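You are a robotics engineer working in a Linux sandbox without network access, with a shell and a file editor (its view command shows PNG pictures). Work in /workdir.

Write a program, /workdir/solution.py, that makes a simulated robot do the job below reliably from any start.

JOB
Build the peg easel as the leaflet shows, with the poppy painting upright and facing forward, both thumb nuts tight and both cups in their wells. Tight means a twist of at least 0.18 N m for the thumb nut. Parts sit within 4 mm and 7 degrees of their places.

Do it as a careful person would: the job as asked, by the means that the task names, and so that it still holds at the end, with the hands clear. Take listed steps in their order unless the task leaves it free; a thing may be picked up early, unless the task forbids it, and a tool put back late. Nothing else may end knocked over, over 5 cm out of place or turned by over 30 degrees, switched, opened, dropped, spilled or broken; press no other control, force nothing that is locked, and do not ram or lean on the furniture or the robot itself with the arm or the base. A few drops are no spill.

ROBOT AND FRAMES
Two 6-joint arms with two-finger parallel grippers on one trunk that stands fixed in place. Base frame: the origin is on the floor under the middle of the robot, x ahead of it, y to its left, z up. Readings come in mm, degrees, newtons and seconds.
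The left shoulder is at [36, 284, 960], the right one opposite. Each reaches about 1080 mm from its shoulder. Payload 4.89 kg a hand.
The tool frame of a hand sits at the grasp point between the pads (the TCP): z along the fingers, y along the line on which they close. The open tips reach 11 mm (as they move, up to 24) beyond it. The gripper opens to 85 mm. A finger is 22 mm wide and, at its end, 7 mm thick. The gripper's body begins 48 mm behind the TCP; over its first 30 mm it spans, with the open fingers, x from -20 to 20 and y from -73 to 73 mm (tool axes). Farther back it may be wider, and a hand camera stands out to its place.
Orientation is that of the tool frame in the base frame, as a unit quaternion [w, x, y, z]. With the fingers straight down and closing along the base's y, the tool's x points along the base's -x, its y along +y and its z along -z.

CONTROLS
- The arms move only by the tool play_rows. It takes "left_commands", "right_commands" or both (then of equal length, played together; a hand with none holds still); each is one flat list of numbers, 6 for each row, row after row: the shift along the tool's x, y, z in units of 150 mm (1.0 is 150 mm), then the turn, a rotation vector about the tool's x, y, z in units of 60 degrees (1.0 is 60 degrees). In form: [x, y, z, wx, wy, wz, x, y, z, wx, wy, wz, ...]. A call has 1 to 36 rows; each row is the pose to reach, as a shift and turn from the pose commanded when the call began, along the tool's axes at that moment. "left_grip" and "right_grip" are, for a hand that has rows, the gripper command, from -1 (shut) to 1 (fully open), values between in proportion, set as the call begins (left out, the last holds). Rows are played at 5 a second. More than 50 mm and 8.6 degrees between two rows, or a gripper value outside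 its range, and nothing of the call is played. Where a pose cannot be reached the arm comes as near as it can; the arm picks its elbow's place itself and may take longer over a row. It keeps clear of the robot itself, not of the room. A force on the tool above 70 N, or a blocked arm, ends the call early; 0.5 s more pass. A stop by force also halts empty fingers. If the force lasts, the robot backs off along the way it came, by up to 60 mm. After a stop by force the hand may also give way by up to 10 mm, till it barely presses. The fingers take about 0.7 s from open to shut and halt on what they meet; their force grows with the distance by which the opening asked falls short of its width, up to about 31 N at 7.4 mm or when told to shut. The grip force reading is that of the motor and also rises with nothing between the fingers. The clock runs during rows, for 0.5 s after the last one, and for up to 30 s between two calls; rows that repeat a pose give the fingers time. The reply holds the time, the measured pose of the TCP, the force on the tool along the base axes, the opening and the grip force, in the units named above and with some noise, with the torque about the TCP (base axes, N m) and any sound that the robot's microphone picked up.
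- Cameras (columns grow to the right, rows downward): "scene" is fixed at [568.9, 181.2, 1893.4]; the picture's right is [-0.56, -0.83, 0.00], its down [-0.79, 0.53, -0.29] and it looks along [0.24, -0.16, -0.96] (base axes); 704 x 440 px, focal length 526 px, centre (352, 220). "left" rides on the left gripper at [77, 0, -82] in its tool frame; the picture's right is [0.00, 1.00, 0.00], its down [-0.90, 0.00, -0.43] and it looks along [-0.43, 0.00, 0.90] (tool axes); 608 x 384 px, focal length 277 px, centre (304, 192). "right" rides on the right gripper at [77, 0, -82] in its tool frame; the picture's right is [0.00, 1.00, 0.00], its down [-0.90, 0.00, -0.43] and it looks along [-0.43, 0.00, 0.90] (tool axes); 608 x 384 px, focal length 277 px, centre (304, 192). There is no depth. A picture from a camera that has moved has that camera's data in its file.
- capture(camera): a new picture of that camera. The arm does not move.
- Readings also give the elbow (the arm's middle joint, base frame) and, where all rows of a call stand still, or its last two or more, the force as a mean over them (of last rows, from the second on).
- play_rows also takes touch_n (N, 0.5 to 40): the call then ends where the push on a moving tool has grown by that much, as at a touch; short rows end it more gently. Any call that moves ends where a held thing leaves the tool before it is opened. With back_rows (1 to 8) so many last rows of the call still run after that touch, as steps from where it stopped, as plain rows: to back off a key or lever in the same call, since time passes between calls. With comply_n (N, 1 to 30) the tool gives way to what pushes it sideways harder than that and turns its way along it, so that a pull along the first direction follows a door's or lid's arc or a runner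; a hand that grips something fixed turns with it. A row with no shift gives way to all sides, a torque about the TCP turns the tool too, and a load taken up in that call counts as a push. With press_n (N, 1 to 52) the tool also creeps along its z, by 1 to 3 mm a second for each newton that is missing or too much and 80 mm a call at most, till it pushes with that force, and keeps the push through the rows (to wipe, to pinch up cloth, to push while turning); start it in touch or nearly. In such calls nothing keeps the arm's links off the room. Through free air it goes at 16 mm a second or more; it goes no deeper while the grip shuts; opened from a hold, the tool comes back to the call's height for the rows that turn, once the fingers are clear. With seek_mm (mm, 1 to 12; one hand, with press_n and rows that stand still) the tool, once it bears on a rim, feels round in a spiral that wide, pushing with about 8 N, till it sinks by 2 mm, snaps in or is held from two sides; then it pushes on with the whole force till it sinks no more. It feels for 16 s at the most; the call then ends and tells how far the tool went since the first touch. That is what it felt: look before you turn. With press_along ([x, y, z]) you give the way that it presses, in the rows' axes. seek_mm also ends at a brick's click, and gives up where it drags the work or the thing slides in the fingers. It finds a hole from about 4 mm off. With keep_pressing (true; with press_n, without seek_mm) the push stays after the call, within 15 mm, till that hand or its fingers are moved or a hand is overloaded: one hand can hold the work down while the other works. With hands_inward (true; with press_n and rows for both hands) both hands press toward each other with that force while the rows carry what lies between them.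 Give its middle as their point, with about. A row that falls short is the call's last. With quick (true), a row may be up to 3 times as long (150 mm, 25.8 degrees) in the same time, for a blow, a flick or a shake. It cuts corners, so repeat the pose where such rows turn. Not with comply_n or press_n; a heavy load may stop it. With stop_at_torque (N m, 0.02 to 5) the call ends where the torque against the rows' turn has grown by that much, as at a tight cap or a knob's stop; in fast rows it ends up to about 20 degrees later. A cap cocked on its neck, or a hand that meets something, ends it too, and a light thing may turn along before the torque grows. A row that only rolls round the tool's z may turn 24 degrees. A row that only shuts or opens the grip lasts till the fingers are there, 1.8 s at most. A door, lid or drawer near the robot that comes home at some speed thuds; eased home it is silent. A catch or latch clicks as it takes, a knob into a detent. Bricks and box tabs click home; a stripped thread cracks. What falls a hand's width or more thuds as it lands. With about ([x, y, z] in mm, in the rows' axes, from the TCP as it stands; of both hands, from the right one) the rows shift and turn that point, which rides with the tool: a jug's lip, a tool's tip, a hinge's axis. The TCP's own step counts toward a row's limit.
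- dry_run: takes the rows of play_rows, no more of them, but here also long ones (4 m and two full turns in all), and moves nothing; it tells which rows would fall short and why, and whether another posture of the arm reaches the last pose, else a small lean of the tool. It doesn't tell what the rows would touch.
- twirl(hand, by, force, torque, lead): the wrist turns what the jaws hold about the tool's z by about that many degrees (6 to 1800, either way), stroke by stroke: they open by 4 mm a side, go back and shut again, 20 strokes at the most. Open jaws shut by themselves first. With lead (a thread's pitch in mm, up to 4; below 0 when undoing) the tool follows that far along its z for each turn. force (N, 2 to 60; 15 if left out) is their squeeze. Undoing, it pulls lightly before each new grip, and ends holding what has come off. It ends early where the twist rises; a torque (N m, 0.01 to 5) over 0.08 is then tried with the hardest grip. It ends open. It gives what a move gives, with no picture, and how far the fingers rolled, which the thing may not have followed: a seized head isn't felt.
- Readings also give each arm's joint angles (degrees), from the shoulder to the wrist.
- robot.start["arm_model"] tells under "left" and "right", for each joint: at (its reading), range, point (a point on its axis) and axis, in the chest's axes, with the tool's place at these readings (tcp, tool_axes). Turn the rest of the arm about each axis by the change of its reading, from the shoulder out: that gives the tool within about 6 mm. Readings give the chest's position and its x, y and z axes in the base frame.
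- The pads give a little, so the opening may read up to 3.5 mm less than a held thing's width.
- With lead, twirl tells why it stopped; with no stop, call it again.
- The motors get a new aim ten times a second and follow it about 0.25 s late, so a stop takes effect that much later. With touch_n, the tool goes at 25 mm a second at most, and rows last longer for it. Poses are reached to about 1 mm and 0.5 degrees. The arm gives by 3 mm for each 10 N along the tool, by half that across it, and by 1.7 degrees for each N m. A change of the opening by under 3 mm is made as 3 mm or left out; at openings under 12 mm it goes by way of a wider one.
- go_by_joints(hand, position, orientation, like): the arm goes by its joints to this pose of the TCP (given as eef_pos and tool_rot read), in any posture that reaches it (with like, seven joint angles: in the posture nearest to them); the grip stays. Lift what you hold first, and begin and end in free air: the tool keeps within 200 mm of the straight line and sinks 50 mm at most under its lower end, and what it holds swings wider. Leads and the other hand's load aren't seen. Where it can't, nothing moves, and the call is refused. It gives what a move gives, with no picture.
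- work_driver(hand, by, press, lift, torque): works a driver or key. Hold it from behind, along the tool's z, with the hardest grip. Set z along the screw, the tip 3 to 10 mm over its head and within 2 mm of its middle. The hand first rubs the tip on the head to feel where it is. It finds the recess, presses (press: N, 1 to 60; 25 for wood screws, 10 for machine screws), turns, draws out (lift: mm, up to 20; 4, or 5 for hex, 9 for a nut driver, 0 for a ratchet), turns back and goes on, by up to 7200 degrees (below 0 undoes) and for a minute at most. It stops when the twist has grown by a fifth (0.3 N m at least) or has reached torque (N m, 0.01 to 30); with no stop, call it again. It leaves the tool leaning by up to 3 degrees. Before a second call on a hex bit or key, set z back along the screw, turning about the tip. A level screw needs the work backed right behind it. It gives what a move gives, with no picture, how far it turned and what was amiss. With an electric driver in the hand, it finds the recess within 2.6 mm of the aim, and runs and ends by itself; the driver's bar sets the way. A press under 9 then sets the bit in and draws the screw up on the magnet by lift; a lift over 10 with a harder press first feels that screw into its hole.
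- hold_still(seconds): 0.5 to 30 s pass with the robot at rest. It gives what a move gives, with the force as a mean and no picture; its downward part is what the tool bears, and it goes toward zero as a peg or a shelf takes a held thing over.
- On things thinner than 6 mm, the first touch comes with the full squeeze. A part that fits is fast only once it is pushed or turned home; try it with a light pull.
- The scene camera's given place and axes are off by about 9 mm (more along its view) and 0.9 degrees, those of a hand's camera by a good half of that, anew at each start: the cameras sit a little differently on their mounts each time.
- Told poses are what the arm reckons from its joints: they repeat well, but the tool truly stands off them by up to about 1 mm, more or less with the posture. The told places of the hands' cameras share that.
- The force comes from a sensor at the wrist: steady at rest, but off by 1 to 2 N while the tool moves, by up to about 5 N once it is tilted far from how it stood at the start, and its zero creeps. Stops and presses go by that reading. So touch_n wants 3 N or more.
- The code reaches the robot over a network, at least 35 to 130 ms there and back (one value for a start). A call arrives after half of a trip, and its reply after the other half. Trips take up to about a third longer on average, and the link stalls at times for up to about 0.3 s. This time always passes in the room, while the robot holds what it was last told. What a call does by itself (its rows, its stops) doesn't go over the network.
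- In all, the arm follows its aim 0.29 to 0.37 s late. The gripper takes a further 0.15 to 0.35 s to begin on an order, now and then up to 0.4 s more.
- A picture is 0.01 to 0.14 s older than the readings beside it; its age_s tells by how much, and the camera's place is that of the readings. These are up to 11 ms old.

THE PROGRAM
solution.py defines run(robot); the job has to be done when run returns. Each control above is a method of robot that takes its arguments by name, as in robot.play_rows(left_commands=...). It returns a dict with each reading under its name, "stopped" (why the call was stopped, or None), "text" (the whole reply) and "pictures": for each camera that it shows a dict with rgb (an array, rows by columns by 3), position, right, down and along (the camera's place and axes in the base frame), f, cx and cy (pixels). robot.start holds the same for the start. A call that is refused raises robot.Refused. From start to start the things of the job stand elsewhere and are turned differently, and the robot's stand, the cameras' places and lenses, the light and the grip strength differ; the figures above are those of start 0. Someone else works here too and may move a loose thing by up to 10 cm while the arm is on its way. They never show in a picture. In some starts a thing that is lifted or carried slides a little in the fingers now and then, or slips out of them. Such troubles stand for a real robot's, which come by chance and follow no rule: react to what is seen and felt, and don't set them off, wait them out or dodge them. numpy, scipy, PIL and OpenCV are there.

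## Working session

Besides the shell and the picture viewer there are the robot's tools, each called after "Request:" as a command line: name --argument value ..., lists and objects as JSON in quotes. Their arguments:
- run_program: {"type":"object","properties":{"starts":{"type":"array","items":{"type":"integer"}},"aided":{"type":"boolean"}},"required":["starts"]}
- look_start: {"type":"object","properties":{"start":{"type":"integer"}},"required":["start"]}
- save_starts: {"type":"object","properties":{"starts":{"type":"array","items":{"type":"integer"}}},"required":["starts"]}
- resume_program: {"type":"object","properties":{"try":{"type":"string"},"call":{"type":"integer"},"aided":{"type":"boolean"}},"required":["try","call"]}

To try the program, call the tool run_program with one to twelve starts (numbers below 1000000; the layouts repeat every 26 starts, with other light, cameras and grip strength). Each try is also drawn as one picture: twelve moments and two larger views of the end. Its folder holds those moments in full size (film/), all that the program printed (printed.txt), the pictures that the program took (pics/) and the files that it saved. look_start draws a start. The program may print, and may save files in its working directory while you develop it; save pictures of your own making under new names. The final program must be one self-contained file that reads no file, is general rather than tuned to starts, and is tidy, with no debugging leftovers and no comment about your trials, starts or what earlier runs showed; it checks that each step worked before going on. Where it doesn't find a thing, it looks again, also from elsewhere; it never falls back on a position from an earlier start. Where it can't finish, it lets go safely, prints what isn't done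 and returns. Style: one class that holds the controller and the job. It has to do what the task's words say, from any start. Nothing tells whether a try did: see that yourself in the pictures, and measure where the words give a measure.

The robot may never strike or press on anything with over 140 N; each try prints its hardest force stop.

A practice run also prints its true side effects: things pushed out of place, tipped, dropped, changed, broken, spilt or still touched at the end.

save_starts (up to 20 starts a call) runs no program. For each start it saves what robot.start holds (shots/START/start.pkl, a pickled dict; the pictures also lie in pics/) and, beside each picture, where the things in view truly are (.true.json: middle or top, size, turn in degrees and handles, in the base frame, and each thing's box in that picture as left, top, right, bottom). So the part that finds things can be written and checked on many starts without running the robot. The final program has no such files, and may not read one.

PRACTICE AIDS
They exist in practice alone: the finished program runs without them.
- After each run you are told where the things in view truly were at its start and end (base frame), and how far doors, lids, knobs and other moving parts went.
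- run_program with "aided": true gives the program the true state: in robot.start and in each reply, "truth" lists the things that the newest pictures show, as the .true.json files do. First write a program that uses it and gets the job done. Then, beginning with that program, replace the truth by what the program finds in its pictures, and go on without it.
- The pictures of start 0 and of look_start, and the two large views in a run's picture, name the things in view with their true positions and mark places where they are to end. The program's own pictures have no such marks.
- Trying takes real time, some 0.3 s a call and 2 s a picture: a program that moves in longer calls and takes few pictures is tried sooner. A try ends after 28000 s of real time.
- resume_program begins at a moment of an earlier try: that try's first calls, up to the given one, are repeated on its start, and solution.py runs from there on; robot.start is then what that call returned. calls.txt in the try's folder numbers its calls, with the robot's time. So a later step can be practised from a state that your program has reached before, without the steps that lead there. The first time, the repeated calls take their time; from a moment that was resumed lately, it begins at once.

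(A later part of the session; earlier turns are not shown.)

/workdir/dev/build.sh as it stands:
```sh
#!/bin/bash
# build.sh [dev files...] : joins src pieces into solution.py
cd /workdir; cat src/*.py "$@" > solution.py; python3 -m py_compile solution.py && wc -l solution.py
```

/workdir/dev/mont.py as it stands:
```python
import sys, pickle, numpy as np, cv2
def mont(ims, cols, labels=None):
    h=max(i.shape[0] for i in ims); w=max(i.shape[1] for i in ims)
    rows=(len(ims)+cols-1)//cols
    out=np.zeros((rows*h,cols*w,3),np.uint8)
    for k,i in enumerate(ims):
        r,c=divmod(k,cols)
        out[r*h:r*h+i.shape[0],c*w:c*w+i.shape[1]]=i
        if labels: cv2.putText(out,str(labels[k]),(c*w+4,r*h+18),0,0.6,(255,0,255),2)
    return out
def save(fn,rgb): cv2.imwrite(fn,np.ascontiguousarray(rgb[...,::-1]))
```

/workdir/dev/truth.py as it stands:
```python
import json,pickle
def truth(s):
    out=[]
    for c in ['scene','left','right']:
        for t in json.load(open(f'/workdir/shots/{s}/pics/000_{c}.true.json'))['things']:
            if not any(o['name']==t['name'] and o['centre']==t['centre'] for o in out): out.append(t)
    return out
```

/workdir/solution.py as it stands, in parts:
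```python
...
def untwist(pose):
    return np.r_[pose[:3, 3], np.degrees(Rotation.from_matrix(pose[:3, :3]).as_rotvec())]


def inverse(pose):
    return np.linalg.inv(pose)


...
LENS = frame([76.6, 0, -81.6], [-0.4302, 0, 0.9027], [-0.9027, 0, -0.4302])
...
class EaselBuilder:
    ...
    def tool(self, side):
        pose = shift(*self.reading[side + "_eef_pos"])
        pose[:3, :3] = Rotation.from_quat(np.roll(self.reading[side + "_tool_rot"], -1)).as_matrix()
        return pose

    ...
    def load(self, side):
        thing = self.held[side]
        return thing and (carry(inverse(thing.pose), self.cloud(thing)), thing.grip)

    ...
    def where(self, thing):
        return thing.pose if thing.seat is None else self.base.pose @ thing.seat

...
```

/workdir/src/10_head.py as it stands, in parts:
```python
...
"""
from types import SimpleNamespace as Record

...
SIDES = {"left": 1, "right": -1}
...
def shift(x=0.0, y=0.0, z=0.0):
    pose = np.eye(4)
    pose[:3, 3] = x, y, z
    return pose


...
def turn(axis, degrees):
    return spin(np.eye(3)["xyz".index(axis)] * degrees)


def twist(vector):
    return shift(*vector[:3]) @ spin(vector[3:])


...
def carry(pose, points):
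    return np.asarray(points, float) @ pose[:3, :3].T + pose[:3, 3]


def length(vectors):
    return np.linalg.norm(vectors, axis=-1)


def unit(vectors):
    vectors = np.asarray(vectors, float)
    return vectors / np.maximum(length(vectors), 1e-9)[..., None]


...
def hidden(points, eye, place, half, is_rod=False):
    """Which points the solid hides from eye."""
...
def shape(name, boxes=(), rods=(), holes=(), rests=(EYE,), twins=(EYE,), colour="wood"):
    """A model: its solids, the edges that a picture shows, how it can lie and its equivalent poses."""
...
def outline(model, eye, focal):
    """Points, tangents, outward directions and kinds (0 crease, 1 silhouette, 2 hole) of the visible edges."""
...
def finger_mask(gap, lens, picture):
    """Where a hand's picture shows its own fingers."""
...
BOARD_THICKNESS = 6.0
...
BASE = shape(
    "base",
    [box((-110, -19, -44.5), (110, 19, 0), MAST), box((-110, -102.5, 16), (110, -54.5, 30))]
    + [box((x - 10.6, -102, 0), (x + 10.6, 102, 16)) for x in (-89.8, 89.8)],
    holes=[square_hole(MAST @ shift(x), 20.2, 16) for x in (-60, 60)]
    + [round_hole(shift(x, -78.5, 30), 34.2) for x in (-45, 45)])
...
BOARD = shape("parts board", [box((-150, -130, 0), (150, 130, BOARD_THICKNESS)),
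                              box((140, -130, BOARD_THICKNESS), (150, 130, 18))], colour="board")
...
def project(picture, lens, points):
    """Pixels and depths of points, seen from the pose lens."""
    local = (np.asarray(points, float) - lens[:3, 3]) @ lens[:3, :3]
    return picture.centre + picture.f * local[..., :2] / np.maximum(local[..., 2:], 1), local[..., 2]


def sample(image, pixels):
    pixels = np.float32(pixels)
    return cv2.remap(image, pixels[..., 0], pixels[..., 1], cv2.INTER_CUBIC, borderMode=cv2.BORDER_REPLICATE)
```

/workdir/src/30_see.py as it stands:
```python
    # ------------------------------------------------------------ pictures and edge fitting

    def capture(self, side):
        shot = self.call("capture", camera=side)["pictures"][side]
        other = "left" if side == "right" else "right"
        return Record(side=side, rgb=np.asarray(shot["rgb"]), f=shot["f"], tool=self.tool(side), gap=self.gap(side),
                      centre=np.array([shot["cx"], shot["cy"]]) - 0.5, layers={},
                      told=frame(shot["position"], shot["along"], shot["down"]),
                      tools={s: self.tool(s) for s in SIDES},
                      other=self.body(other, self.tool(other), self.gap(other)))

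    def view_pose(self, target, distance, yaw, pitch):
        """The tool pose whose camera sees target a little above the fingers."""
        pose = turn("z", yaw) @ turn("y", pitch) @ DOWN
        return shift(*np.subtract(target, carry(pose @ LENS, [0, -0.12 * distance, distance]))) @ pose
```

Request:
run_program --starts '[1,4,6,7,9,12]' --aided true

```text
start 1: the program ran to its end; ended at 62 s after 40 calls; force stops 0; side effects: none; picture: runs/007_start1/film.png
truly, at the start (base frame, mm): easel base middle [796.0, -116.0, 770.0], turned 6.0 degrees; easel upright middle [813.0, 105.0, 754.0], turned -90.0 degrees; easel peg middle [651.0, 220.0, 749.0], turned 39.0 degrees; dipper cup middle [654.0, 153.0, 760.0], turned 104.0 degrees; easel upright middle [813.0, 49.0, 754.0], turned -90.0 degrees; easel peg middle [872.0, 261.0, 754.0], turned -94.0 degrees; dipper cup middle [658.0, -351.0, 760.0], turned -83.0 degrees; canvas ledge middle [817.0, -304.0, 760.0], turned -4.0 degrees; poppy field painting middle [805.0, -487.0, 811.0], turned 176.0 degrees; top canvas holder middle [856.0, -397.0, 757.0], turned -4.0 degrees; head rail middle [850.0, 165.0, 754.0], turned 0.0 degrees; thumb nut middle [826.0, 219.0, 753.0], turned -23.0 degrees; thumb nut middle [782.0, 289.0, 747.0], turned 50.0 degrees; ledge parts board middle [812.0, -393.0, 753.0], turned -94.0 degrees
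truly, at the end (base frame, mm): easel base middle [796.0, -116.0, 770.0], turned 6.0 degrees; easel upright middle [813.0, 105.0, 754.0], turned -90.0 degrees; easel peg middle [651.0, 220.0, 749.0], turned 39.0 degrees; dipper cup middle [654.0, 153.0, 760.0], turned 104.0 degrees; easel upright middle [813.0, 49.0, 754.0], turned -90.0 degrees; easel peg middle [872.0, 261.0, 754.0], turned -94.0 degrees; dipper cup middle [658.0, -351.0, 760.0], turned -83.0 degrees; canvas ledge middle [817.0, -304.0, 760.0], turned -4.0 degrees; poppy field painting middle [805.0, -487.0, 811.0], turned 176.0 degrees; top canvas holder middle [856.0, -397.0, 757.0], turned -4.0 degrees; head rail middle [850.0, 165.0, 754.0], turned 0.0 degrees; thumb nut middle [826.0, 219.0, 753.0], turned -23.0 degrees; thumb nut middle [782.0, 289.0, 747.0], turned 50.0 degrees; ledge parts board middle [812.0, -393.0, 753.0], turned -94.0 degrees

start 4: the program ran to its end; ended at 58 s after 40 calls; force stops 0; side effects: none; picture: runs/007_start4/film.png
truly, at the start (base frame, mm): easel base middle [913.0, 15.0, 770.0], turned -89.0 degrees; easel upright middle [871.0, 252.0, 754.0], turned -84.0 degrees; easel peg middle [741.0, 453.0, 748.0], turned 112.0 degrees; dipper cup middle [702.0, 326.0, 759.0], turned -77.0 degrees; easel upright middle [878.0, 196.0, 754.0], turned -84.0 degrees; easel peg middle [769.0, 326.0, 754.0], turned 6.0 degrees; dipper cup middle [698.0, -335.0, 758.0], turned -55.0 degrees; canvas ledge middle [860.0, -166.0, 760.0], turned 0.0 degrees; poppy field painting middle [860.0, -350.0, 811.0], turned -180.0 degrees; top canvas holder middle [905.0, -256.0, 757.0], turned 0.0 degrees; head rail middle [919.0, 325.0, 754.0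], turned 179.0 degrees; thumb nut middle [840.0, 411.0, 753.0], turned -64.0 degrees; thumb nut middle [722.0, 374.0, 753.0], turned 92.0 degrees; upright parts board middle [864.0, 292.0, 758.0], turned -84.0 degrees; ledge parts board middle [860.0, -255.0, 753.0], turned -90.0 degrees
truly, at the end (base frame, mm): easel base middle [913.0, 15.0, 770.0], turned -89.0 degrees; easel upright middle [871.0, 252.0, 754.0], turned -84.0 degrees; easel peg middle [741.0, 453.0, 748.0], turned 112.0 degrees; dipper cup middle [702.0, 326.0, 759.0], turned -77.0 degrees; easel upright middle [878.0, 196.0, 754.0], turned -84.0 degrees; easel peg middle [769.0, 326.0, 754.0], turned 6.0 degrees; dipper cup middle [698.0, -335.0, 758.0], turned -55.0 degrees; canvas ledge middle [860.0, -166.0, 760.0], turned 0.0 degrees; poppy field painting middle [860.0, -350.0, 811.0], turned -180.0 degrees; top canvas holder middle [905.0, -256.0, 757.0], turned 0.0 degrees; head rail middle [919.0, 325.0, 754.0], turned 179.0 degrees; thumb nut middle [840.0, 411.0, 753.0], turned -64.0 degrees; thumb nut middle [722.0, 374.0, 753.0], turned 92.0 degrees; ledge parts board middle [860.0, -255.0, 753.0], turned -90.0 degrees

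start 6: the program ran to its end; ended at 57 s after 40 calls; force stops 0; side effects: none; picture: runs/007_start6/film.png
truly, at the start (base frame, mm): easel base middle [866.0, -31.0, 770.0], turned 86.0 degrees; easel upright middle [813.0, 205.0, 754.0], turned -90.0 degrees; easel peg middle [659.0, 354.0, 749.0], turned -79.0 degrees; dipper cup middle [648.0, 286.0, 758.0], turned 81.0 degrees; easel upright middle [813.0, 149.0, 754.0], turned -90.0 degrees; easel peg middle [890.0, 393.0, 762.0], turned 146.0 degrees; dipper cup middle [709.0, -340.0, 761.0], turned 134.0 degrees; canvas ledge middle [810.0, -216.0, 760.0], turned 0.0 degrees; poppy field painting middle [810.0, -400.0, 811.0], turned 180.0 degrees; top canvas holder middle [855.0, -306.0, 757.0], turned 0.0 degrees; head rail middle [850.0, 265.0, 754.0], turned 0.0 degrees; thumb nut middle [803.0, 390.0, 753.0], turned 1.0 degrees; thumb nut middle [790.0, 313.0, 753.0], turned -125.0 degrees; upright parts board middle [810.0, 245.0, 758.0], turned -90.0 degrees; ledge parts board middle [810.0, -305.0, 753.0], turned -90.0 degrees
truly, at the end (base frame, mm): easel base middle [866.0, -31.0, 770.0], turned 86.0 degrees; easel upright middle [813.0, 205.0, 754.0], turned -90.0 degrees; easel peg middle [659.0, 354.0, 749.0], turned -79.0 degrees; dipper cup middle [648.0, 286.0, 758.0], turned 81.0 degrees; easel upright middle [813.0, 149.0, 754.0], turned -90.0 degrees; easel peg middle [890.0, 393.0, 762.0], turned 146.0 degrees; dipper cup middle [709.0, -340.0, 761.0], turned 134.0 degrees; canvas ledge middle [810.0, -216.0, 760.0], turned 0.0 degrees; poppy field painting middle [810.0, -400.0, 811.0], turned 180.0 degrees; top canvas holder middle [855.0,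 -306.0, 757.0], turned 0.0 degrees; head rail middle [850.0, 265.0, 754.0], turned 0.0 degrees; thumb nut middle [803.0, 390.0, 753.0], turned 1.0 degrees; thumb nut middle [790.0, 313.0, 753.0], turned -125.0 degrees; ledge parts board middle [810.0, -305.0, 753.0], turned -90.0 degrees

start 7: the program ran to its end; ended at 59 s after 40 calls; force stops 0; side effects: none; picture: runs/007_start7/film.png
truly, at the start (base frame, mm): easel base middle [861.0, 71.0, 770.0], turned -95.0 degrees; easel upright middle [863.0, 305.0, 754.0], turned -90.0 degrees; easel peg middle [737.0, 428.0, 754.0], turned -151.0 degrees; dipper cup middle [766.0, 382.0, 761.0], turned 77.0 degrees; easel upright middle [863.0, 249.0, 754.0], turned -90.0 degrees; easel peg middle [940.0, 481.0, 762.0], turned 79.0 degrees; dipper cup middle [794.0, -187.0, 761.0], turned -126.0 degrees; canvas ledge middle [868.0, -109.0, 760.0], turned 0.0 degrees; poppy field painting middle [866.0, -293.0, 811.0], turned 180.0 degrees; top canvas holder middle [912.0, -199.0, 757.0], turned 0.0 degrees; head rail middle [900.0, 365.0, 754.0], turned 0.0 degrees; thumb nut middle [735.0, 480.0, 751.0], turned 173.0 degrees; thumb nut middle [841.0, 412.0, 753.0], turned -47.0 degrees
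truly, at the end (base frame, mm): easel base middle [861.0, 71.0, 770.0], turned -95.0 degrees; easel upright middle [863.0, 305.0, 754.0], turned -90.0 degrees; easel peg middle [737.0, 428.0, 754.0], turned -151.0 degrees; dipper cup middle [766.0, 382.0, 761.0], turned 77.0 degrees; easel upright middle [863.0, 249.0, 754.0], turned -90.0 degrees; easel peg middle [940.0, 481.0, 762.0], turned 79.0 degrees; dipper cup middle [794.0, -187.0, 761.0], turned -126.0 degrees; canvas ledge middle [868.0, -109.0, 760.0], turned 0.0 degrees; poppy field painting middle [866.0, -293.0, 811.0], turned 180.0 degrees; top canvas holder middle [912.0, -199.0, 757.0], turned 0.0 degrees; head rail middle [900.0, 365.0, 754.0], turned 0.0 degrees; thumb nut middle [735.0, 480.0, 751.0], turned 173.0 degrees; thumb nut middle [841.0, 412.0, 753.0], turned -47.0 degrees; ledge parts board middle [867.0, -198.0, 753.0], turned -90.0 degrees

start 9: the program ran to its end; ended at 57 s after 40 calls; force stops 0; side effects: none; picture: runs/007_start9/film.png
truly, at the start (base frame, mm): easel base middle [847.0, -71.0, 770.0], turned -91.0 degrees; easel upright middle [813.0, 155.0, 754.0], turned -90.0 degrees; easel peg middle [896.0, 334.0, 762.0], turned -146.0 degrees; dipper cup middle [705.0, 220.0, 761.0], turned -90.0 degrees; easel upright middle [813.0, 99.0, 754.0], turned -90.0 degrees; easel peg middle [893.0, 247.0, 754.0], turned -87.0 degrees; dipper cup middle [683.0, -320.0, 761.0], turned 179.0 degrees; canvas ledge middle [792.0, -252.0, 760.0], turned -1.0 degrees; poppy field painting middle [790.0, -436.0, 811.0], turned 179.0 degrees; top canvas holder middle [836.0, -342.0, 757.0], turned -1.0 degrees; head rail middle [650.0, 272.0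, 752.0], turned 82.0 degrees; thumb nut middle [823.0, 253.0, 753.0], turned -112.0 degrees; thumb nut middle [843.0, 341.0, 747.0], turned -82.0 degrees; ledge parts board middle [791.0, -341.0, 753.0], turned -91.0 degrees; upright parts board middle [810.0, 195.0, 758.0], turned -90.0 degrees
truly, at the end (base frame, mm): easel base middle [847.0, -71.0, 770.0], turned -91.0 degrees; easel upright middle [813.0, 155.0, 754.0], turned -90.0 degrees; easel peg middle [896.0, 334.0, 762.0], turned -146.0 degrees; dipper cup middle [705.0, 220.0, 761.0], turned -90.0 degrees; easel upright middle [813.0, 99.0, 754.0], turned -90.0 degrees; easel peg middle [893.0, 247.0, 754.0], turned -87.0 degrees; dipper cup middle [683.0, -320.0, 761.0], turned 179.0 degrees; canvas ledge middle [792.0, -252.0, 760.0], turned -1.0 degrees; poppy field painting middle [790.0, -436.0, 811.0], turned 179.0 degrees; top canvas holder middle [836.0, -342.0, 757.0], turned -1.0 degrees; head rail middle [650.0, 272.0, 752.0], turned 82.0 degrees; thumb nut middle [823.0, 253.0, 753.0], turned -112.0 degrees; thumb nut middle [843.0, 341.0, 747.0], turned -82.0 degrees; ledge parts board middle [791.0, -341.0, 753.0], turned -91.0 degrees

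start 12: the program ran to its end; ended at 58 s after 40 calls; force stops 0; side effects: none; picture: runs/007_start12/film.png
truly, at the start (base frame, mm): easel base middle [876.0, -131.0, 770.0], turned 9.0 degrees; easel upright middle [926.0, 102.0, 754.0], turned -87.0 degrees; easel peg middle [920.0, 219.0, 754.0], turned -106.0 degrees; dipper cup middle [815.0, 162.0, 761.0], turned -87.0 degrees; easel upright middle [929.0, 46.0, 754.0], turned -87.0 degrees; easel peg middle [780.0, 203.0, 754.0], turned 103.0 degrees; dipper cup middle [784.0, -401.0, 761.0], turned 95.0 degrees; canvas ledge middle [920.0, -313.0, 760.0], turned 1.0 degrees; poppy field painting middle [924.0, -497.0, 811.0], turned -179.0 degrees; top canvas holder middle [920.0, -397.0, 757.0], turned -1.0 degrees; head rail middle [960.0, 164.0, 754.0], turned 3.0 degrees; thumb nut middle [797.0, 261.0, 753.0], turned 3.0 degrees; thumb nut middle [927.0, 279.0, 750.0], turned 69.0 degrees; upright parts board middle [921.0, 142.0, 758.0], turned -87.0 degrees
truly, at the end (base frame, mm): easel base middle [876.0, -131.0, 770.0], turned 9.0 degrees; easel upright middle [926.0, 102.0, 754.0], turned -87.0 degrees; easel peg middle [920.0, 219.0, 754.0], turned -106.0 degrees; dipper cup middle [815.0, 162.0, 761.0], turned -87.0 degrees; easel upright middle [929.0, 46.0, 754.0], turned -87.0 degrees; easel peg middle [780.0, 203.0, 754.0], turned 103.0 degrees; dipper cup middle [784.0, -401.0, 761.0], turned 95.0 degrees; canvas ledge middle [920.0, -313.0, 760.0], turned 1.0 degrees; poppy field painting middle [924.0, -497.0, 811.0], turned -179.0 degrees; top canvas holder middle [920.0, -397.0, 757.0], turned -1.0 degrees; head rail middle [960.0, 164.0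, 754.0], turned 3.0 degrees; thumb nut middle [797.0, 261.0, 753.0], turned 3.0 degrees; thumb nut middle [927.0, 279.0, 750.0], turned 69.0 degrees; ledge parts board middle [922.0, -402.0, 753.0], turned -89.0 degrees
```

```bash
cd /workdir; python3 - <<'E'
import pickle,sys; sys.path.insert(0,'/workdir'); sys.path.insert(0,'dev')
from solution import *
from mont import mont,save
np.set_printoptions(precision=2,suppress=True,linewidth=160)
P=pickle.load(open('runs/007_start7/survey.pkl','rb'))
save('tmp/m.png',mont([cv2.resize(p.rgb,None,fx=.75,fy=.75,interpolation=cv2.INTER_AREA) for p in P],3,list(range(12))))
for p in P: print(p.side,untwist(inverse(p.tool@LENS)@p.told),untwist(inverse(p.aim)@p.tool))
E
```

```text
left [-0.23  0.22  0.07 -0.04  0.05 -0.01] [-0.02  0.34  0.49 -0.   -0.06  0.12]
left [ 0.8   0.04 -0.07 -0.01  0.09  0.02] [ 0.21 -0.41  0.59 -0.09 -0.13 -0.16]
left [ 0.45 -0.32  0.13  0.03  0.03  0.08] [ 0.06  0.27  0.2  -0.12  0.19  0.2 ]
left [-0.39  0.27  0.13 -0.13  0.07 -0.  ] [ 0.4  -0.1   0.09 -0.11  0.    0.34]
left [-0.49 -0.49 -0.1  -0.04 -0.17 -0.09] [-0.66  0.47  0.61  0.11 -0.02  0.09]
left [-0.55 -0.29  0.34 -0.18 -0.22 -0.08] [ 0.18  0.34  0.03 -0.25  0.16  0.04]
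right [ 0.21 -0.09 -0.02 -0.1   0.02  0.08] [-0.1   0.05  0.58 -0.23  0.03 -0.13]
right [ 0.18 -0.2   0.07 -0.07 -0.12 -0.04] [-0.62 -0.26  0.52 -0.12  0.14 -0.01]
right [ 0.11 -0.1   0.02 -0.06 -0.2  -0.12] [-0.07  0.3   0.13 -0.29  0.18 -0.16]
right [ 0.62 -0.17  0.14 -0.16 -0.04  0.06] [ 0.1  -0.1   0.29 -0.11  0.   -0.34]
right [-0.18 -0.59  0.04  0.01  0.15  0.09] [ 0.36  0.06  0.55  0.14  0.04 -0.07]
right [ 0.39 -0.57  0.15 -0.06  0.13  0.14] [-0.06 -0.37  0.7   0.09  0.13 -0.05]
```

View /workdir/tmp/m.png

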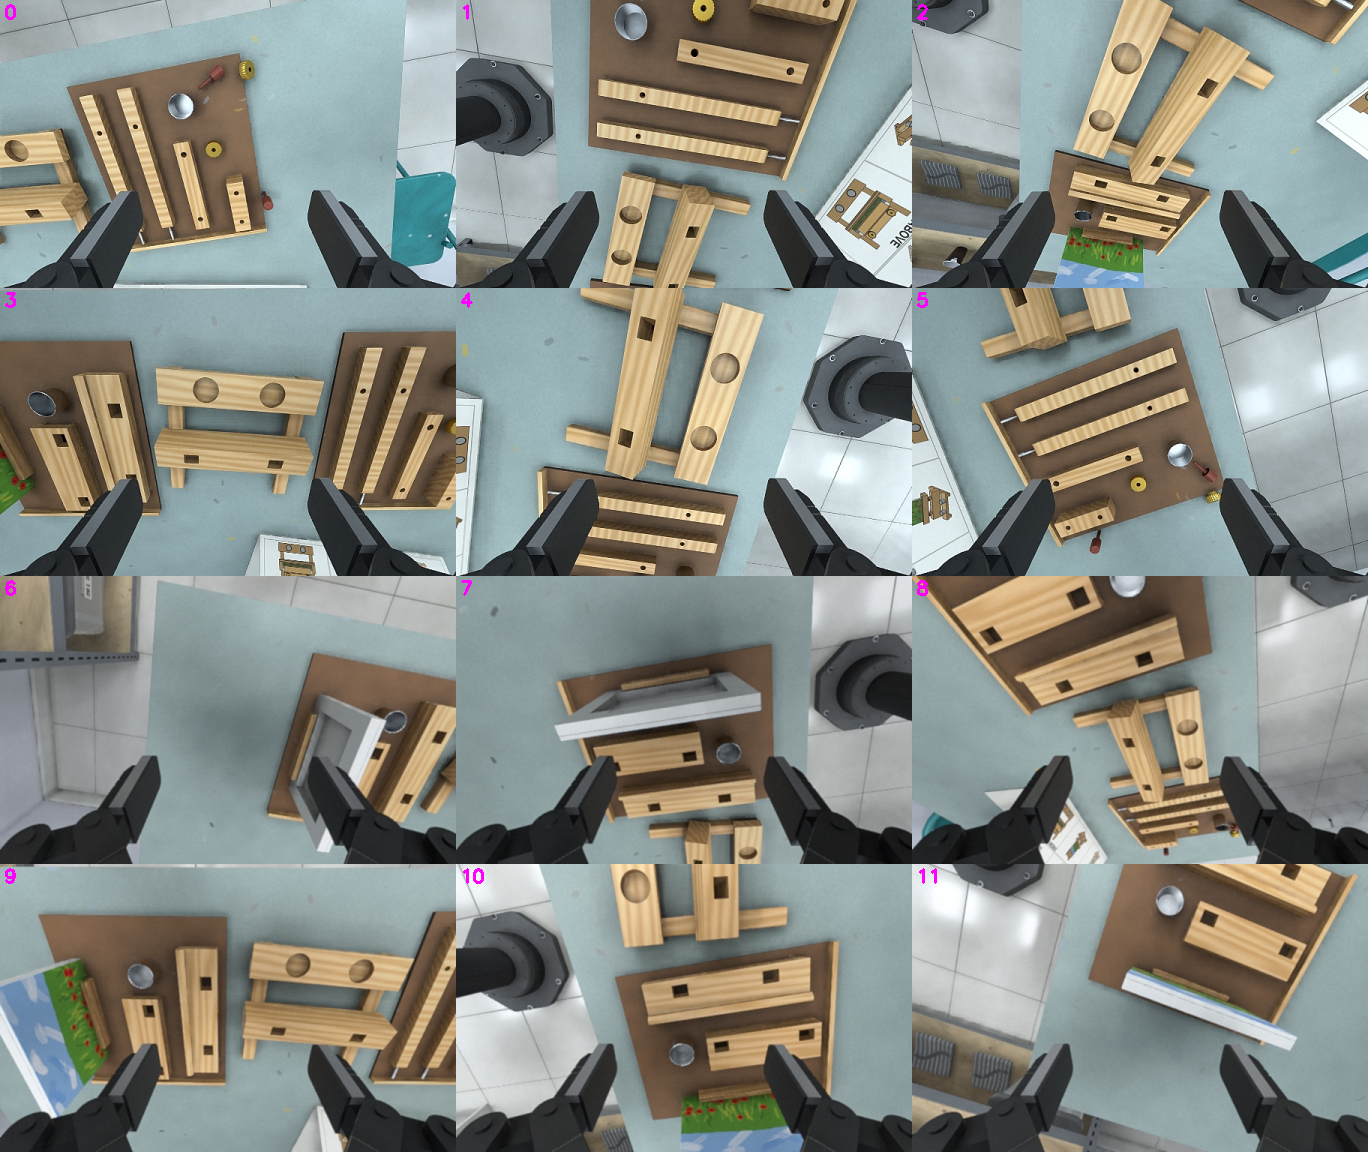

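```bash
cd /workdir; cat >> src/30_see.py <<'E'
    def lens(self, picture):
        return picture.told @ self.mount[picture.side]

    def layer(self, picture, name):
        """A picture prepared for one purpose: edges of some colour, or the mask of the fingers."""
        if name not in picture.layers:
            if name == "fingers":
                mask = finger_mask(picture.gap, LENS @ self.mount[picture.side], picture)
                image = cv2.dilate(mask, np.ones((7, 7), np.uint8))
            else:
                image = cv2.GaussianBlur(np.float32(picture.rgb), (0, 0), 0.7)
                r, g, b = cv2.split(image + 4)
                if name == "red":
                    image = 260 * (r - 2 * g + b) / (r + g + b)
                elif name == "brass":
                    image = 200 * (g - b) / (g + b)
                elif name == "light":
                    image = r + g - 1.6 * b
            picture.layers[name] = image
        return picture.layers[name]

    def pose_in(self, picture, thing):
        for side, held in self.held.items():
            if held is thing:
                return (picture.told @ inverse(LENS) if side == picture.side else picture.tools[side]) @ thing.grip
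        return self.where(thing)

    def in_sight(self, picture, points, without=None, border=4):
        """Which points the picture shows, hidden neither by an arm nor by a thing other than without."""
        lens = self.lens(picture)
        pixels, depth = project(picture, lens, points)
        size = np.array(picture.rgb.shape[1::-1])
        seen = (depth > 25) & (depth < 650) & ((pixels > border) & (pixels < size - 1 - border)).all(-1)
        u, v = np.int32(np.clip(pixels, 0, size - 1) + 0.5).T
        seen &= self.layer(picture, "fingers")[v, u] == 0
        eye, rays = lens[:3, 3], points[seen] - lens[:3, 3]
        balls = picture.other[picture.other[:, 3] > 3]
        balls = balls[length(balls[:, :3] - eye) - balls[:, 3] < length(rays).max(initial=0)]
        along = np.clip(rays @ (balls[:, :3] - eye).T / (rays ** 2).sum(1)[:, None], 0, 1)
        free = (length(eye + along[..., None] * rays[:, None] - balls[:, :3]) > balls[:, 3] + 1).all(1)
        for thing in self.things:
            if thing is not without and thing.model is not BOARD and free.any():
                pose = self.pose_in(picture, thing)
                middle = carry(pose, thing.model.middle) - eye
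                along = np.clip(rays @ middle / (rays ** 2).sum(1), 0, 1)
                if (length(along[:, None] * rays - middle) < thing.model.radius).any():
                    for place, half, is_rod in thing.model.solids:
                        free &= ~hidden(eye + rays, eye, pose @ place, half, is_rod)
        seen[seen] = free
        return seen

    def match(self, picture, thing, reach, slack=0):
        """The edges of the picture within reach pixels of a thing's outline, shifted as a whole by up to slack."""
        pose, lens, model = self.pose_in(picture, thing), self.lens(picture), thing.model
        points, tangents, out, kinds = outline(model, carry(inverse(pose), lens[:3, 3]), picture.f)
        world = carry(pose, points)
        seen = self.in_sight(picture, world, thing)
        if model.colour in ("red", "brass"):
            seen &= kinds != 0
        if seen.sum() < 5:
            return None
        points, world, kinds = points[seen], world[seen], kinds[seen]
        pixels = project(picture, lens, world)[0]
        along = unit(project(picture, lens, carry(pose, points + tangents[seen]))[0] - pixels)
        normals = along[:, ::-1] * [1, -1]
        outward = project(picture, lens, carry(pose, points + out[seen]))[0] - pixels
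        normals *= np.where((outward * normals).sum(1) < 0, -1, 1)[:, None]
        steps = np.arange(-reach - slack - 2, reach + slack + 2.1, 0.5)
        spots = pixels[:, None] + steps[:, None] * normals[:, None]

        def slope(name):
            profile = sum(sample(self.layer(picture, name), spots + k * along[:, None]) for k in (-0.8, 0.8))
            return (profile[:, :-2] - profile[:, 2:]) / 2

        colours = slope("colours")
        strength = length(colours)
        if model.colour == "wood":
            strength *= np.where((colours @ [1, 1, -1.6] < 0) & (kinds[:, None] > 0), 0.4, 1)
        elif model.colour in ("red", "brass"):
            strength = np.where(kinds[:, None] == 2, np.maximum(colours.sum(2), 0) * 0.6,
                                np.maximum(slope(model.colour), 0) + 0.2 * strength)
        steps, rows = steps[1:-1], np.arange(len(points))
        centres = np.zeros(len(points))
        if slack:
            shifts = np.indices((2 * slack + 1,) * 2).reshape(2, -1).T - slack
            shifts = shifts[length(shifts) <= slack]
            soft = cv2.blur(np.float32(strength / (strength + 20)), (5, 1))
            votes = soft[rows, np.int32(np.round((shifts @ normals.T - steps[0]) * 2))].mean(1)
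            centres = normals @ shifts[np.argmax(votes * (1 - 0.1 * length(shifts) / slack))]
        inner = strength[:, 1:-1]
        peaks = (inner >= strength[:, :-2]) & (inner > strength[:, 2:])
        best = 1 + np.argmax(peaks * inner * np.exp(-((steps[1:-1] - centres[:, None]) / reach) ** 2), axis=1)
        before, top, after = (strength[rows, best + k] for k in (-1, 0, 1))
        offsets = steps[best] + np.clip(0.25 * (after - before) / np.maximum(2 * top - before - after, 1e-3), -1, 1)
        found = peaks[rows, best - 1] & (top > 6) & (np.abs(offsets - centres) < reach + 0.5)
        return Record(picture=picture, thing=thing, points=points, normals=normals, offsets=offsets, kinds=kinds,
                      pixels=pixels + offsets[:, None] * normals, weights=found * np.minimum(top / 18, 1),
                      raised=world[:, 2] > self.table.height + BOARD_THICKNESS + 3)

    def freedom(self, thing, spread, pivot=None):
        """An unknown of a fit: a thing may be off by about spread (mm and degrees) in the axes of pivot."""
        if thing in SIDES.keys() if isinstance(thing, str) else False:
            return Record(thing=None, side=thing, spread=np.array(spread, float), start=self.mount[thing], x=np.zeros(6))
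        if any(thing is held for held in self.held.values()):
            key, pivot = "grip", shift(z=12) if pivot is None else pivot
        elif thing.seat is not None:
            key, pivot = "seat", thing.seat if pivot is None else pivot
        else:
            key, pivot = "pose", shift(*carry(thing.pose, thing.model.middle)) if pivot is None else pivot
        return Record(thing=thing, side=None, key=key, spread=np.array(spread, float), pivot=pivot,
                      start=getattr(thing, key), x=np.zeros(6))

    def residuals(self, match, unknowns):
        """Pixel errors of matched edges and their slopes over the unknowns."""
        picture, thing = match.picture, match.thing
        pose, lens = self.pose_in(picture, thing), self.lens(picture)
        world = carry(pose, match.points)
        pixels, depth = project(picture, lens, world)
        errors = ((pixels - match.pixels) * match.normals).sum(1)
        inward = -((pixels - picture.centre) * match.normals).sum(1)
        push = np.c_[match.normals * picture.f, inward] / depth[:, None] @ lens[:3, :3].T
        slopes = np.zeros((len(errors), 6 * len(unknowns)))
        for k, unknown in enumerate(unknowns):
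            if unknown.side == picture.side:
                sign, pivot = -1, lens
            elif unknown.thing is thing:
                sign, pivot = 1, pose @ inverse(getattr(thing, unknown.key)) @ unknown.pivot @ shift(*unknown.x[:3])
            elif unknown.thing is not None and unknown.thing.model is BASE and thing.seat is not None:
                sign, pivot = 1, unknown.pivot @ shift(*unknown.x[:3])
            else:
                continue
            lever = np.radians(np.cross(world - pivot[:3, 3], push))
            slopes[:, 6 * k:6 * k + 6] = sign * np.c_[push @ pivot[:3, :3], lever @ pivot[:3, :3]]
        return errors, slopes

    def fit(self, pictures, unknowns, reaches=(5, 3, 2, 1.5), slack=0, also=()):
        """Adjusts the unknowns till the outlines of their things (and of also) lie on the pictures' edges."""
        things = [u.thing for u in unknowns if u.thing] + list(also)
        prior = np.concatenate([0.5 / u.spread for u in unknowns]) ** 2
        for stage, reach in enumerate(reaches):
            matches = [self.match(p, t, reach, 0 if stage else slack) for p in pictures for t in things]
            matches = [m for m in matches if m]
            if not matches:
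                break
            trust = np.concatenate([m.weights for m in matches])
            for scale in (2 + slack * (not stage), 0.6, 0.35, 0.35):
                errors, slopes = (np.concatenate(p) for p in zip(*(self.residuals(m, unknowns) for m in matches)))
                weighted = slopes.T * trust / (1 + (errors / (scale * reach)) ** 2) ** 2
                x = np.concatenate([u.x for u in unknowns])
                x -= np.linalg.solve(weighted @ slopes + np.diag(prior), weighted @ errors + prior * x)
                for unknown, part in zip(unknowns, x.reshape(-1, 6)):
                    unknown.x = part
                    if unknown.thing:
                        setattr(unknown.thing, unknown.key,
                                unknown.pivot @ twist(part) @ inverse(unknown.pivot) @ unknown.start)
                    else:
                        self.mount[unknown.side] = unknown.start @ twist(part)
        for side, thing in self.held.items():
            if thing:
                thing.pose = self.tool(side) @ thing.grip

    def agreement(self, pictures, thing, tolerance=1.0):
        """The share of a thing's outline that lies on edges of the pictures, and how many points tell."""
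        hits, total = 0.0, 0.0
        for match in filter(None, (self.match(picture, thing, 2.5) for picture in pictures)):
            worth = np.choose(match.kinds, [0.5, 1.0, 2.5]) * np.where(match.raised | (thing.model is BOARD), 1, 0.3)
            hits += (worth * match.weights * np.exp(-(match.offsets / (1.3 * tolerance)) ** 4)).sum()
            total += worth.sum()
        return hits / (total + 3), total

    # ------------------------------------------------------------ finding things

    def new_thing(self, model, pose):
        return Record(model=model, pose=pose, grip=None, seat=None)

    def from_above(self, picture, name, grid, height):
        """A layer of a picture as seen from straight above at this height, and where it is known."""
        lens = self.lens(picture)
        points = np.dstack([*grid, np.full(grid[0].shape, height)])
        pixels, depth = project(picture, lens, points)
        size = np.array(picture.rgb.shape[1::-1])
        u, v = np.int32(np.clip(pixels, 0, size - 1)).transpose(2, 0, 1)
        known = (depth > 30) & ((pixels > 2) & (pixels < size - 3)).all(-1) & (self.layer(picture, "fingers")[v, u] == 0)
        rise = lens[2, 3] - height
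        weight = known * np.clip(rise / length(points - lens[:3, 3]) - 0.45, 0, 0.4)
        return sample(cv2.GaussianBlur(self.layer(picture, name), (0, 0), 1.0), pixels), np.float32(weight)

    def grid(self, window, cell):
        (x0, y0), (x1, y1) = window
        return np.meshgrid(np.arange(x0, x1, cell), np.arange(y0, y1, cell), indexing="ij")

    def peaks(self, score, count, spacing):
        """The cells of the highest local maxima."""
        cells = np.argwhere((score >= cv2.dilate(score, np.ones((spacing, spacing), np.uint8))) & (score > 0))
        return [tuple(cell) for cell in cells[np.argsort(-score[tuple(cells.T)])[:count]]]

    def outline_guesses(self, model, rest, pictures, window, count, cell=3.0):
        """Poses at which a flat-sided model's outline from above suits the pictures."""
        pad = int(model.radius / cell) + 2
        grid = self.grid(np.array(window) + [[-pad * cell], [pad * cell]], cell)
        points, _, out, kinds = outline(model, carry(inverse(rest), [0, 0, 9000]), 1e5)
        points, out = carry(rest, points), unit(out @ rest[:3, :3].T * [1, 1, 0])
        keep = (kinds > 0) & (length(out) > 0.5) & (points[:, 2] > 3)
        keep &= (kinds == 2) | (np.arange(len(kinds)) % 2 == 0)
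        points, out = points[keep], out[keep]
        levels = 8 * np.round(points[:, 2] / 8 + 0.01) + self.table.height + (0 if model in (BASE, BOARD) else 4)
        slopes = {}
        for level in set(levels):
            total, weights = 0, 0.15
            for picture in pictures:
                image, weight = self.from_above(picture, "light", grid, level)
                slope = np.array(np.gradient(cv2.GaussianBlur(image, (0, 0), 0.8)))
                total, weights = total + slope / (np.hypot(*slope) + 10) * weight, weights + weight
            slopes[level] = np.float32(total / weights)
        rows, columns = np.array(grid[0].shape) - 2 * pad
        guesses = []
        for yaw in range(0, 360, 3):
            rotation = turn("z", yaw)
            score = np.zeros((rows, columns), np.float32)
            cells = np.int32(np.round(carry(rotation, points)[:, :2] / cell)) + pad
            for (i, j), normal, level in zip(cells, np.float32(carry(rotation, out)), levels):
                part = slopes[level][:, i:i + rows, j:j + columns]
                score -= part[0] * normal[0] + part[1] * normal[1]
            for i, j in self.peaks(score, count, 5):
                guesses.append((score[i, j], grid[0][i + pad, j + pad], grid[1][i + pad, j + pad], yaw))
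        chosen = []
        for guess in sorted(guesses, reverse=True):
            if len(chosen) < count and all(np.hypot(guess[1] - c[1], guess[2] - c[2]) > 15
                                           or abs((guess[3] - c[3] + 180) % 360 - 180) > 15 for c in chosen):
                chosen.append(guess)
        lift = 0 if model in (BASE, BOARD) else 4
        return [shift(x, y, self.table.height + lift) @ turn("z", yaw) @ rest for _, x, y, yaw in chosen]

E
sed -i 's/    if thing in SIDES.keys() if isinstance(thing, str) else False:/    if isinstance(thing, str):/' src/30_see.py
sed -i 's/^from types import SimpleNamespace as Record$/from argparse import Namespace/' src/10_head.py; sed -i 's/^from argparse import Namespace$/from types import SimpleNamespace as Record/' src/10_head.py
sed -i 's/0 if model in (BASE, BOARD) else 4/0 if model is BASE or model is BOARD else 4/' src/30_see.py
cat > dev/lib.py <<'E'
import pickle,sys,types,time,glob; sys.path.insert(0,'/workdir'); sys.path.insert(0,'/workdir/dev')
g={}
exec(compile(''.join(open(f).read() for f in sorted(glob.glob('/workdir/src/*.py'))),'/workdir/solution.py','exec'),globals())
from mont import mont,save
from truth import truth
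np.set_printoptions(precision=2,suppress=True,linewidth=170)
def builder(s): return EaselBuilder(types.SimpleNamespace(start=pickle.load(open(f'/workdir/shots/{s%26}/start.pkl','rb'))))
def draw(b,p,things,scale=2):
    o=cv2.resize(p.rgb,None,fx=scale,fy=scale,interpolation=cv2.INTER_CUBIC)
    for t in things:
        m=b.match(p,t,2.5)
        if m:
            for u,n,f,w in zip(m.pixels,m.normals,m.offsets,m.weights):
                cv2.circle(o,tuple(np.int32((u-n*f+.5)*scale)),1,(0,0,255) if abs(f)<1 and w>.3 else (255,0,0),-1)
    return o
def yaw_of(T): return np.degrees(np.arctan2(T[1,0],T[0,0]))
E
dev/build.sh; cat > tmp/t.py <<'E'
exec(open('/workdir/dev/lib.py').read())
for s in (1,4,6,7,9,12):
  for mode in (0,1):
    b=builder(s); P=pickle.load(open(f'/workdir/runs/007_start{s}/survey.pkl','rb')); t0=time.time()
    if mode:
        for p in P: p.told=p.tool@LENS
    G=b.outline_guesses(BASE,BASE.rests[0],P,[(650,-300),(1000,300)],3)
    t=b.new_thing(BASE,G[0]); b.things=[t]; b.base=t
    b.fit(P,[b.freedom(t,[10,10,3,.05,.05,5])]+[b.freedom(k,[5,5,5,.6,.6,.6]) for k in SIDES],(4,4,3,2,1.5,1.5),slack=14)
    M=[m for m in(b.match(p,t,1.5) for p in P) if m]
    print(s,mode,t.pose[:3,3],round(yaw_of(t.pose),1),[x['centre']+[x['yaw']] for x in truth(s) if x['name']=='easel base'],np.array(b.agreement(P,t)),np.median(np.concatenate([abs(m.offsets[m.weights>.9]) for m in M])).round(3),untwist(b.mount['left']),untwist(b.mount['right']),round(time.time()-t0,1))
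E
python3 tmp/t.py
```

```text
834 solution.py
1 0 [ 795.33 -117.9   740.31] 6.2 [[796.0, -116.0, 770.0, 6.0]] [   0.97 2439.55] 0.155 [-0.37  3.42  4.08  0.04 -0.67 -0.23] [-4.95  0.02  2.99  0.16 -0.03 -0.23] 1.2
1 1 [ 796.26 -117.41  740.33] 6.2 [[796.0, -116.0, 770.0, 6.0]] [   0.97 2440.35] 0.185 [ 0.25  2.8   4.4  -0.09 -0.74 -0.26] [-4.5  -0.64  3.39  0.1  -0.14 -0.3 ] 1.4
4 0 [912.81  15.3  736.5 ] -89.0 [[913.0, 15.0, 770.0, -89.0]] [   0.93 2678.65] 0.306 [-0.54 -6.89 -2.24 -0.   -0.24 -0.27] [ 0.21  1.09  2.7   0.21 -0.34  0.26] 1.3
4 1 [912.85  15.02 738.2 ] -88.9 [[913.0, 15.0, 770.0, -89.0]] [   0.94 2709.25] 0.254 [-0.65 -5.24 -4.25  0.18 -0.2  -0.39] [ 0.29  2.08  1.24  0.28 -0.34  0.09] 1.3
6 0 [866.87 -31.23 740.54] 86.4 [[866.0, -31.0, 770.0, 86.0]] [   0.96 2778.65] 0.216 [ 0.7   1.6  -0.32 -0.45 -0.43 -0.35] [ 2.92  2.81  0.08  0.13 -0.23  0.07] 1.3
6 1 [866.41 -30.88 739.14] 86.4 [[866.0, -31.0, 770.0, 86.0]] [   0.95 2779.75] 0.246 [ 0.43  1.17 -0.11 -0.42 -0.36 -0.41] [ 2.62  1.15  1.5   0.03 -0.13  0.04] 1.3
7 0 [862.4   70.98 739.2 ] -95.0 [[861.0, 71.0, 770.0, -95.0]] [   0.93 2868.7 ] 0.239 [ 1.49 -0.52 11.95  0.3   0.09  0.23] [-2.56  0.06 -0.31 -0.35 -0.5  -0.23] 1.3
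7 1 [861.24  70.79 740.14] -94.9 [[861.0, 71.0, 770.0, -95.0]] [   0.93 2875.3 ] 0.264 [ 0.82 -0.61 10.93  0.25  0.17  0.2 ] [-2.96  0.29 -1.57 -0.36 -0.44 -0.28] 1.3
9 0 [846.6  -70.74 739.54] -91.1 [[847.0, -71.0, 770.0, -91.0]] [   0.95 2911.2 ] 0.277 [-4.1   3.34  1.85 -0.5   0.17 -0.05] [ 3.84 -5.    8.04 -0.18  0.65  0.29] 1.3
9 1 [847.28 -70.95 741.05] -91.2 [[847.0, -71.0, 770.0, -91.0]] [   0.95 2911.5 ] 0.247 [-3.84  2.24  1.34 -0.7   0.07  0.16] [ 4.18 -5.09  6.9  -0.28  0.53  0.3 ] 1.3
12 0 [ 875.09 -130.17  739.87] 9.3 [[876.0, -131.0, 770.0, 9.0]] [   0.96 2469.2 ] 0.192 [ 0.75 -4.67  5.73  0.15  0.02 -0.12] [-2.8  -1.31  9.94 -0.3   0.11  0.28] 1.4
12 1 [ 875.28 -130.75  739.73] 9.3 [[876.0, -131.0, 770.0, 9.0]] [   0.96 2468.2 ] 0.214 [ 0.39 -4.61  4.87  0.23  0.18 -0.24] [-2.52 -2.06 10.2  -0.38  0.12  0.15] 1.3
```

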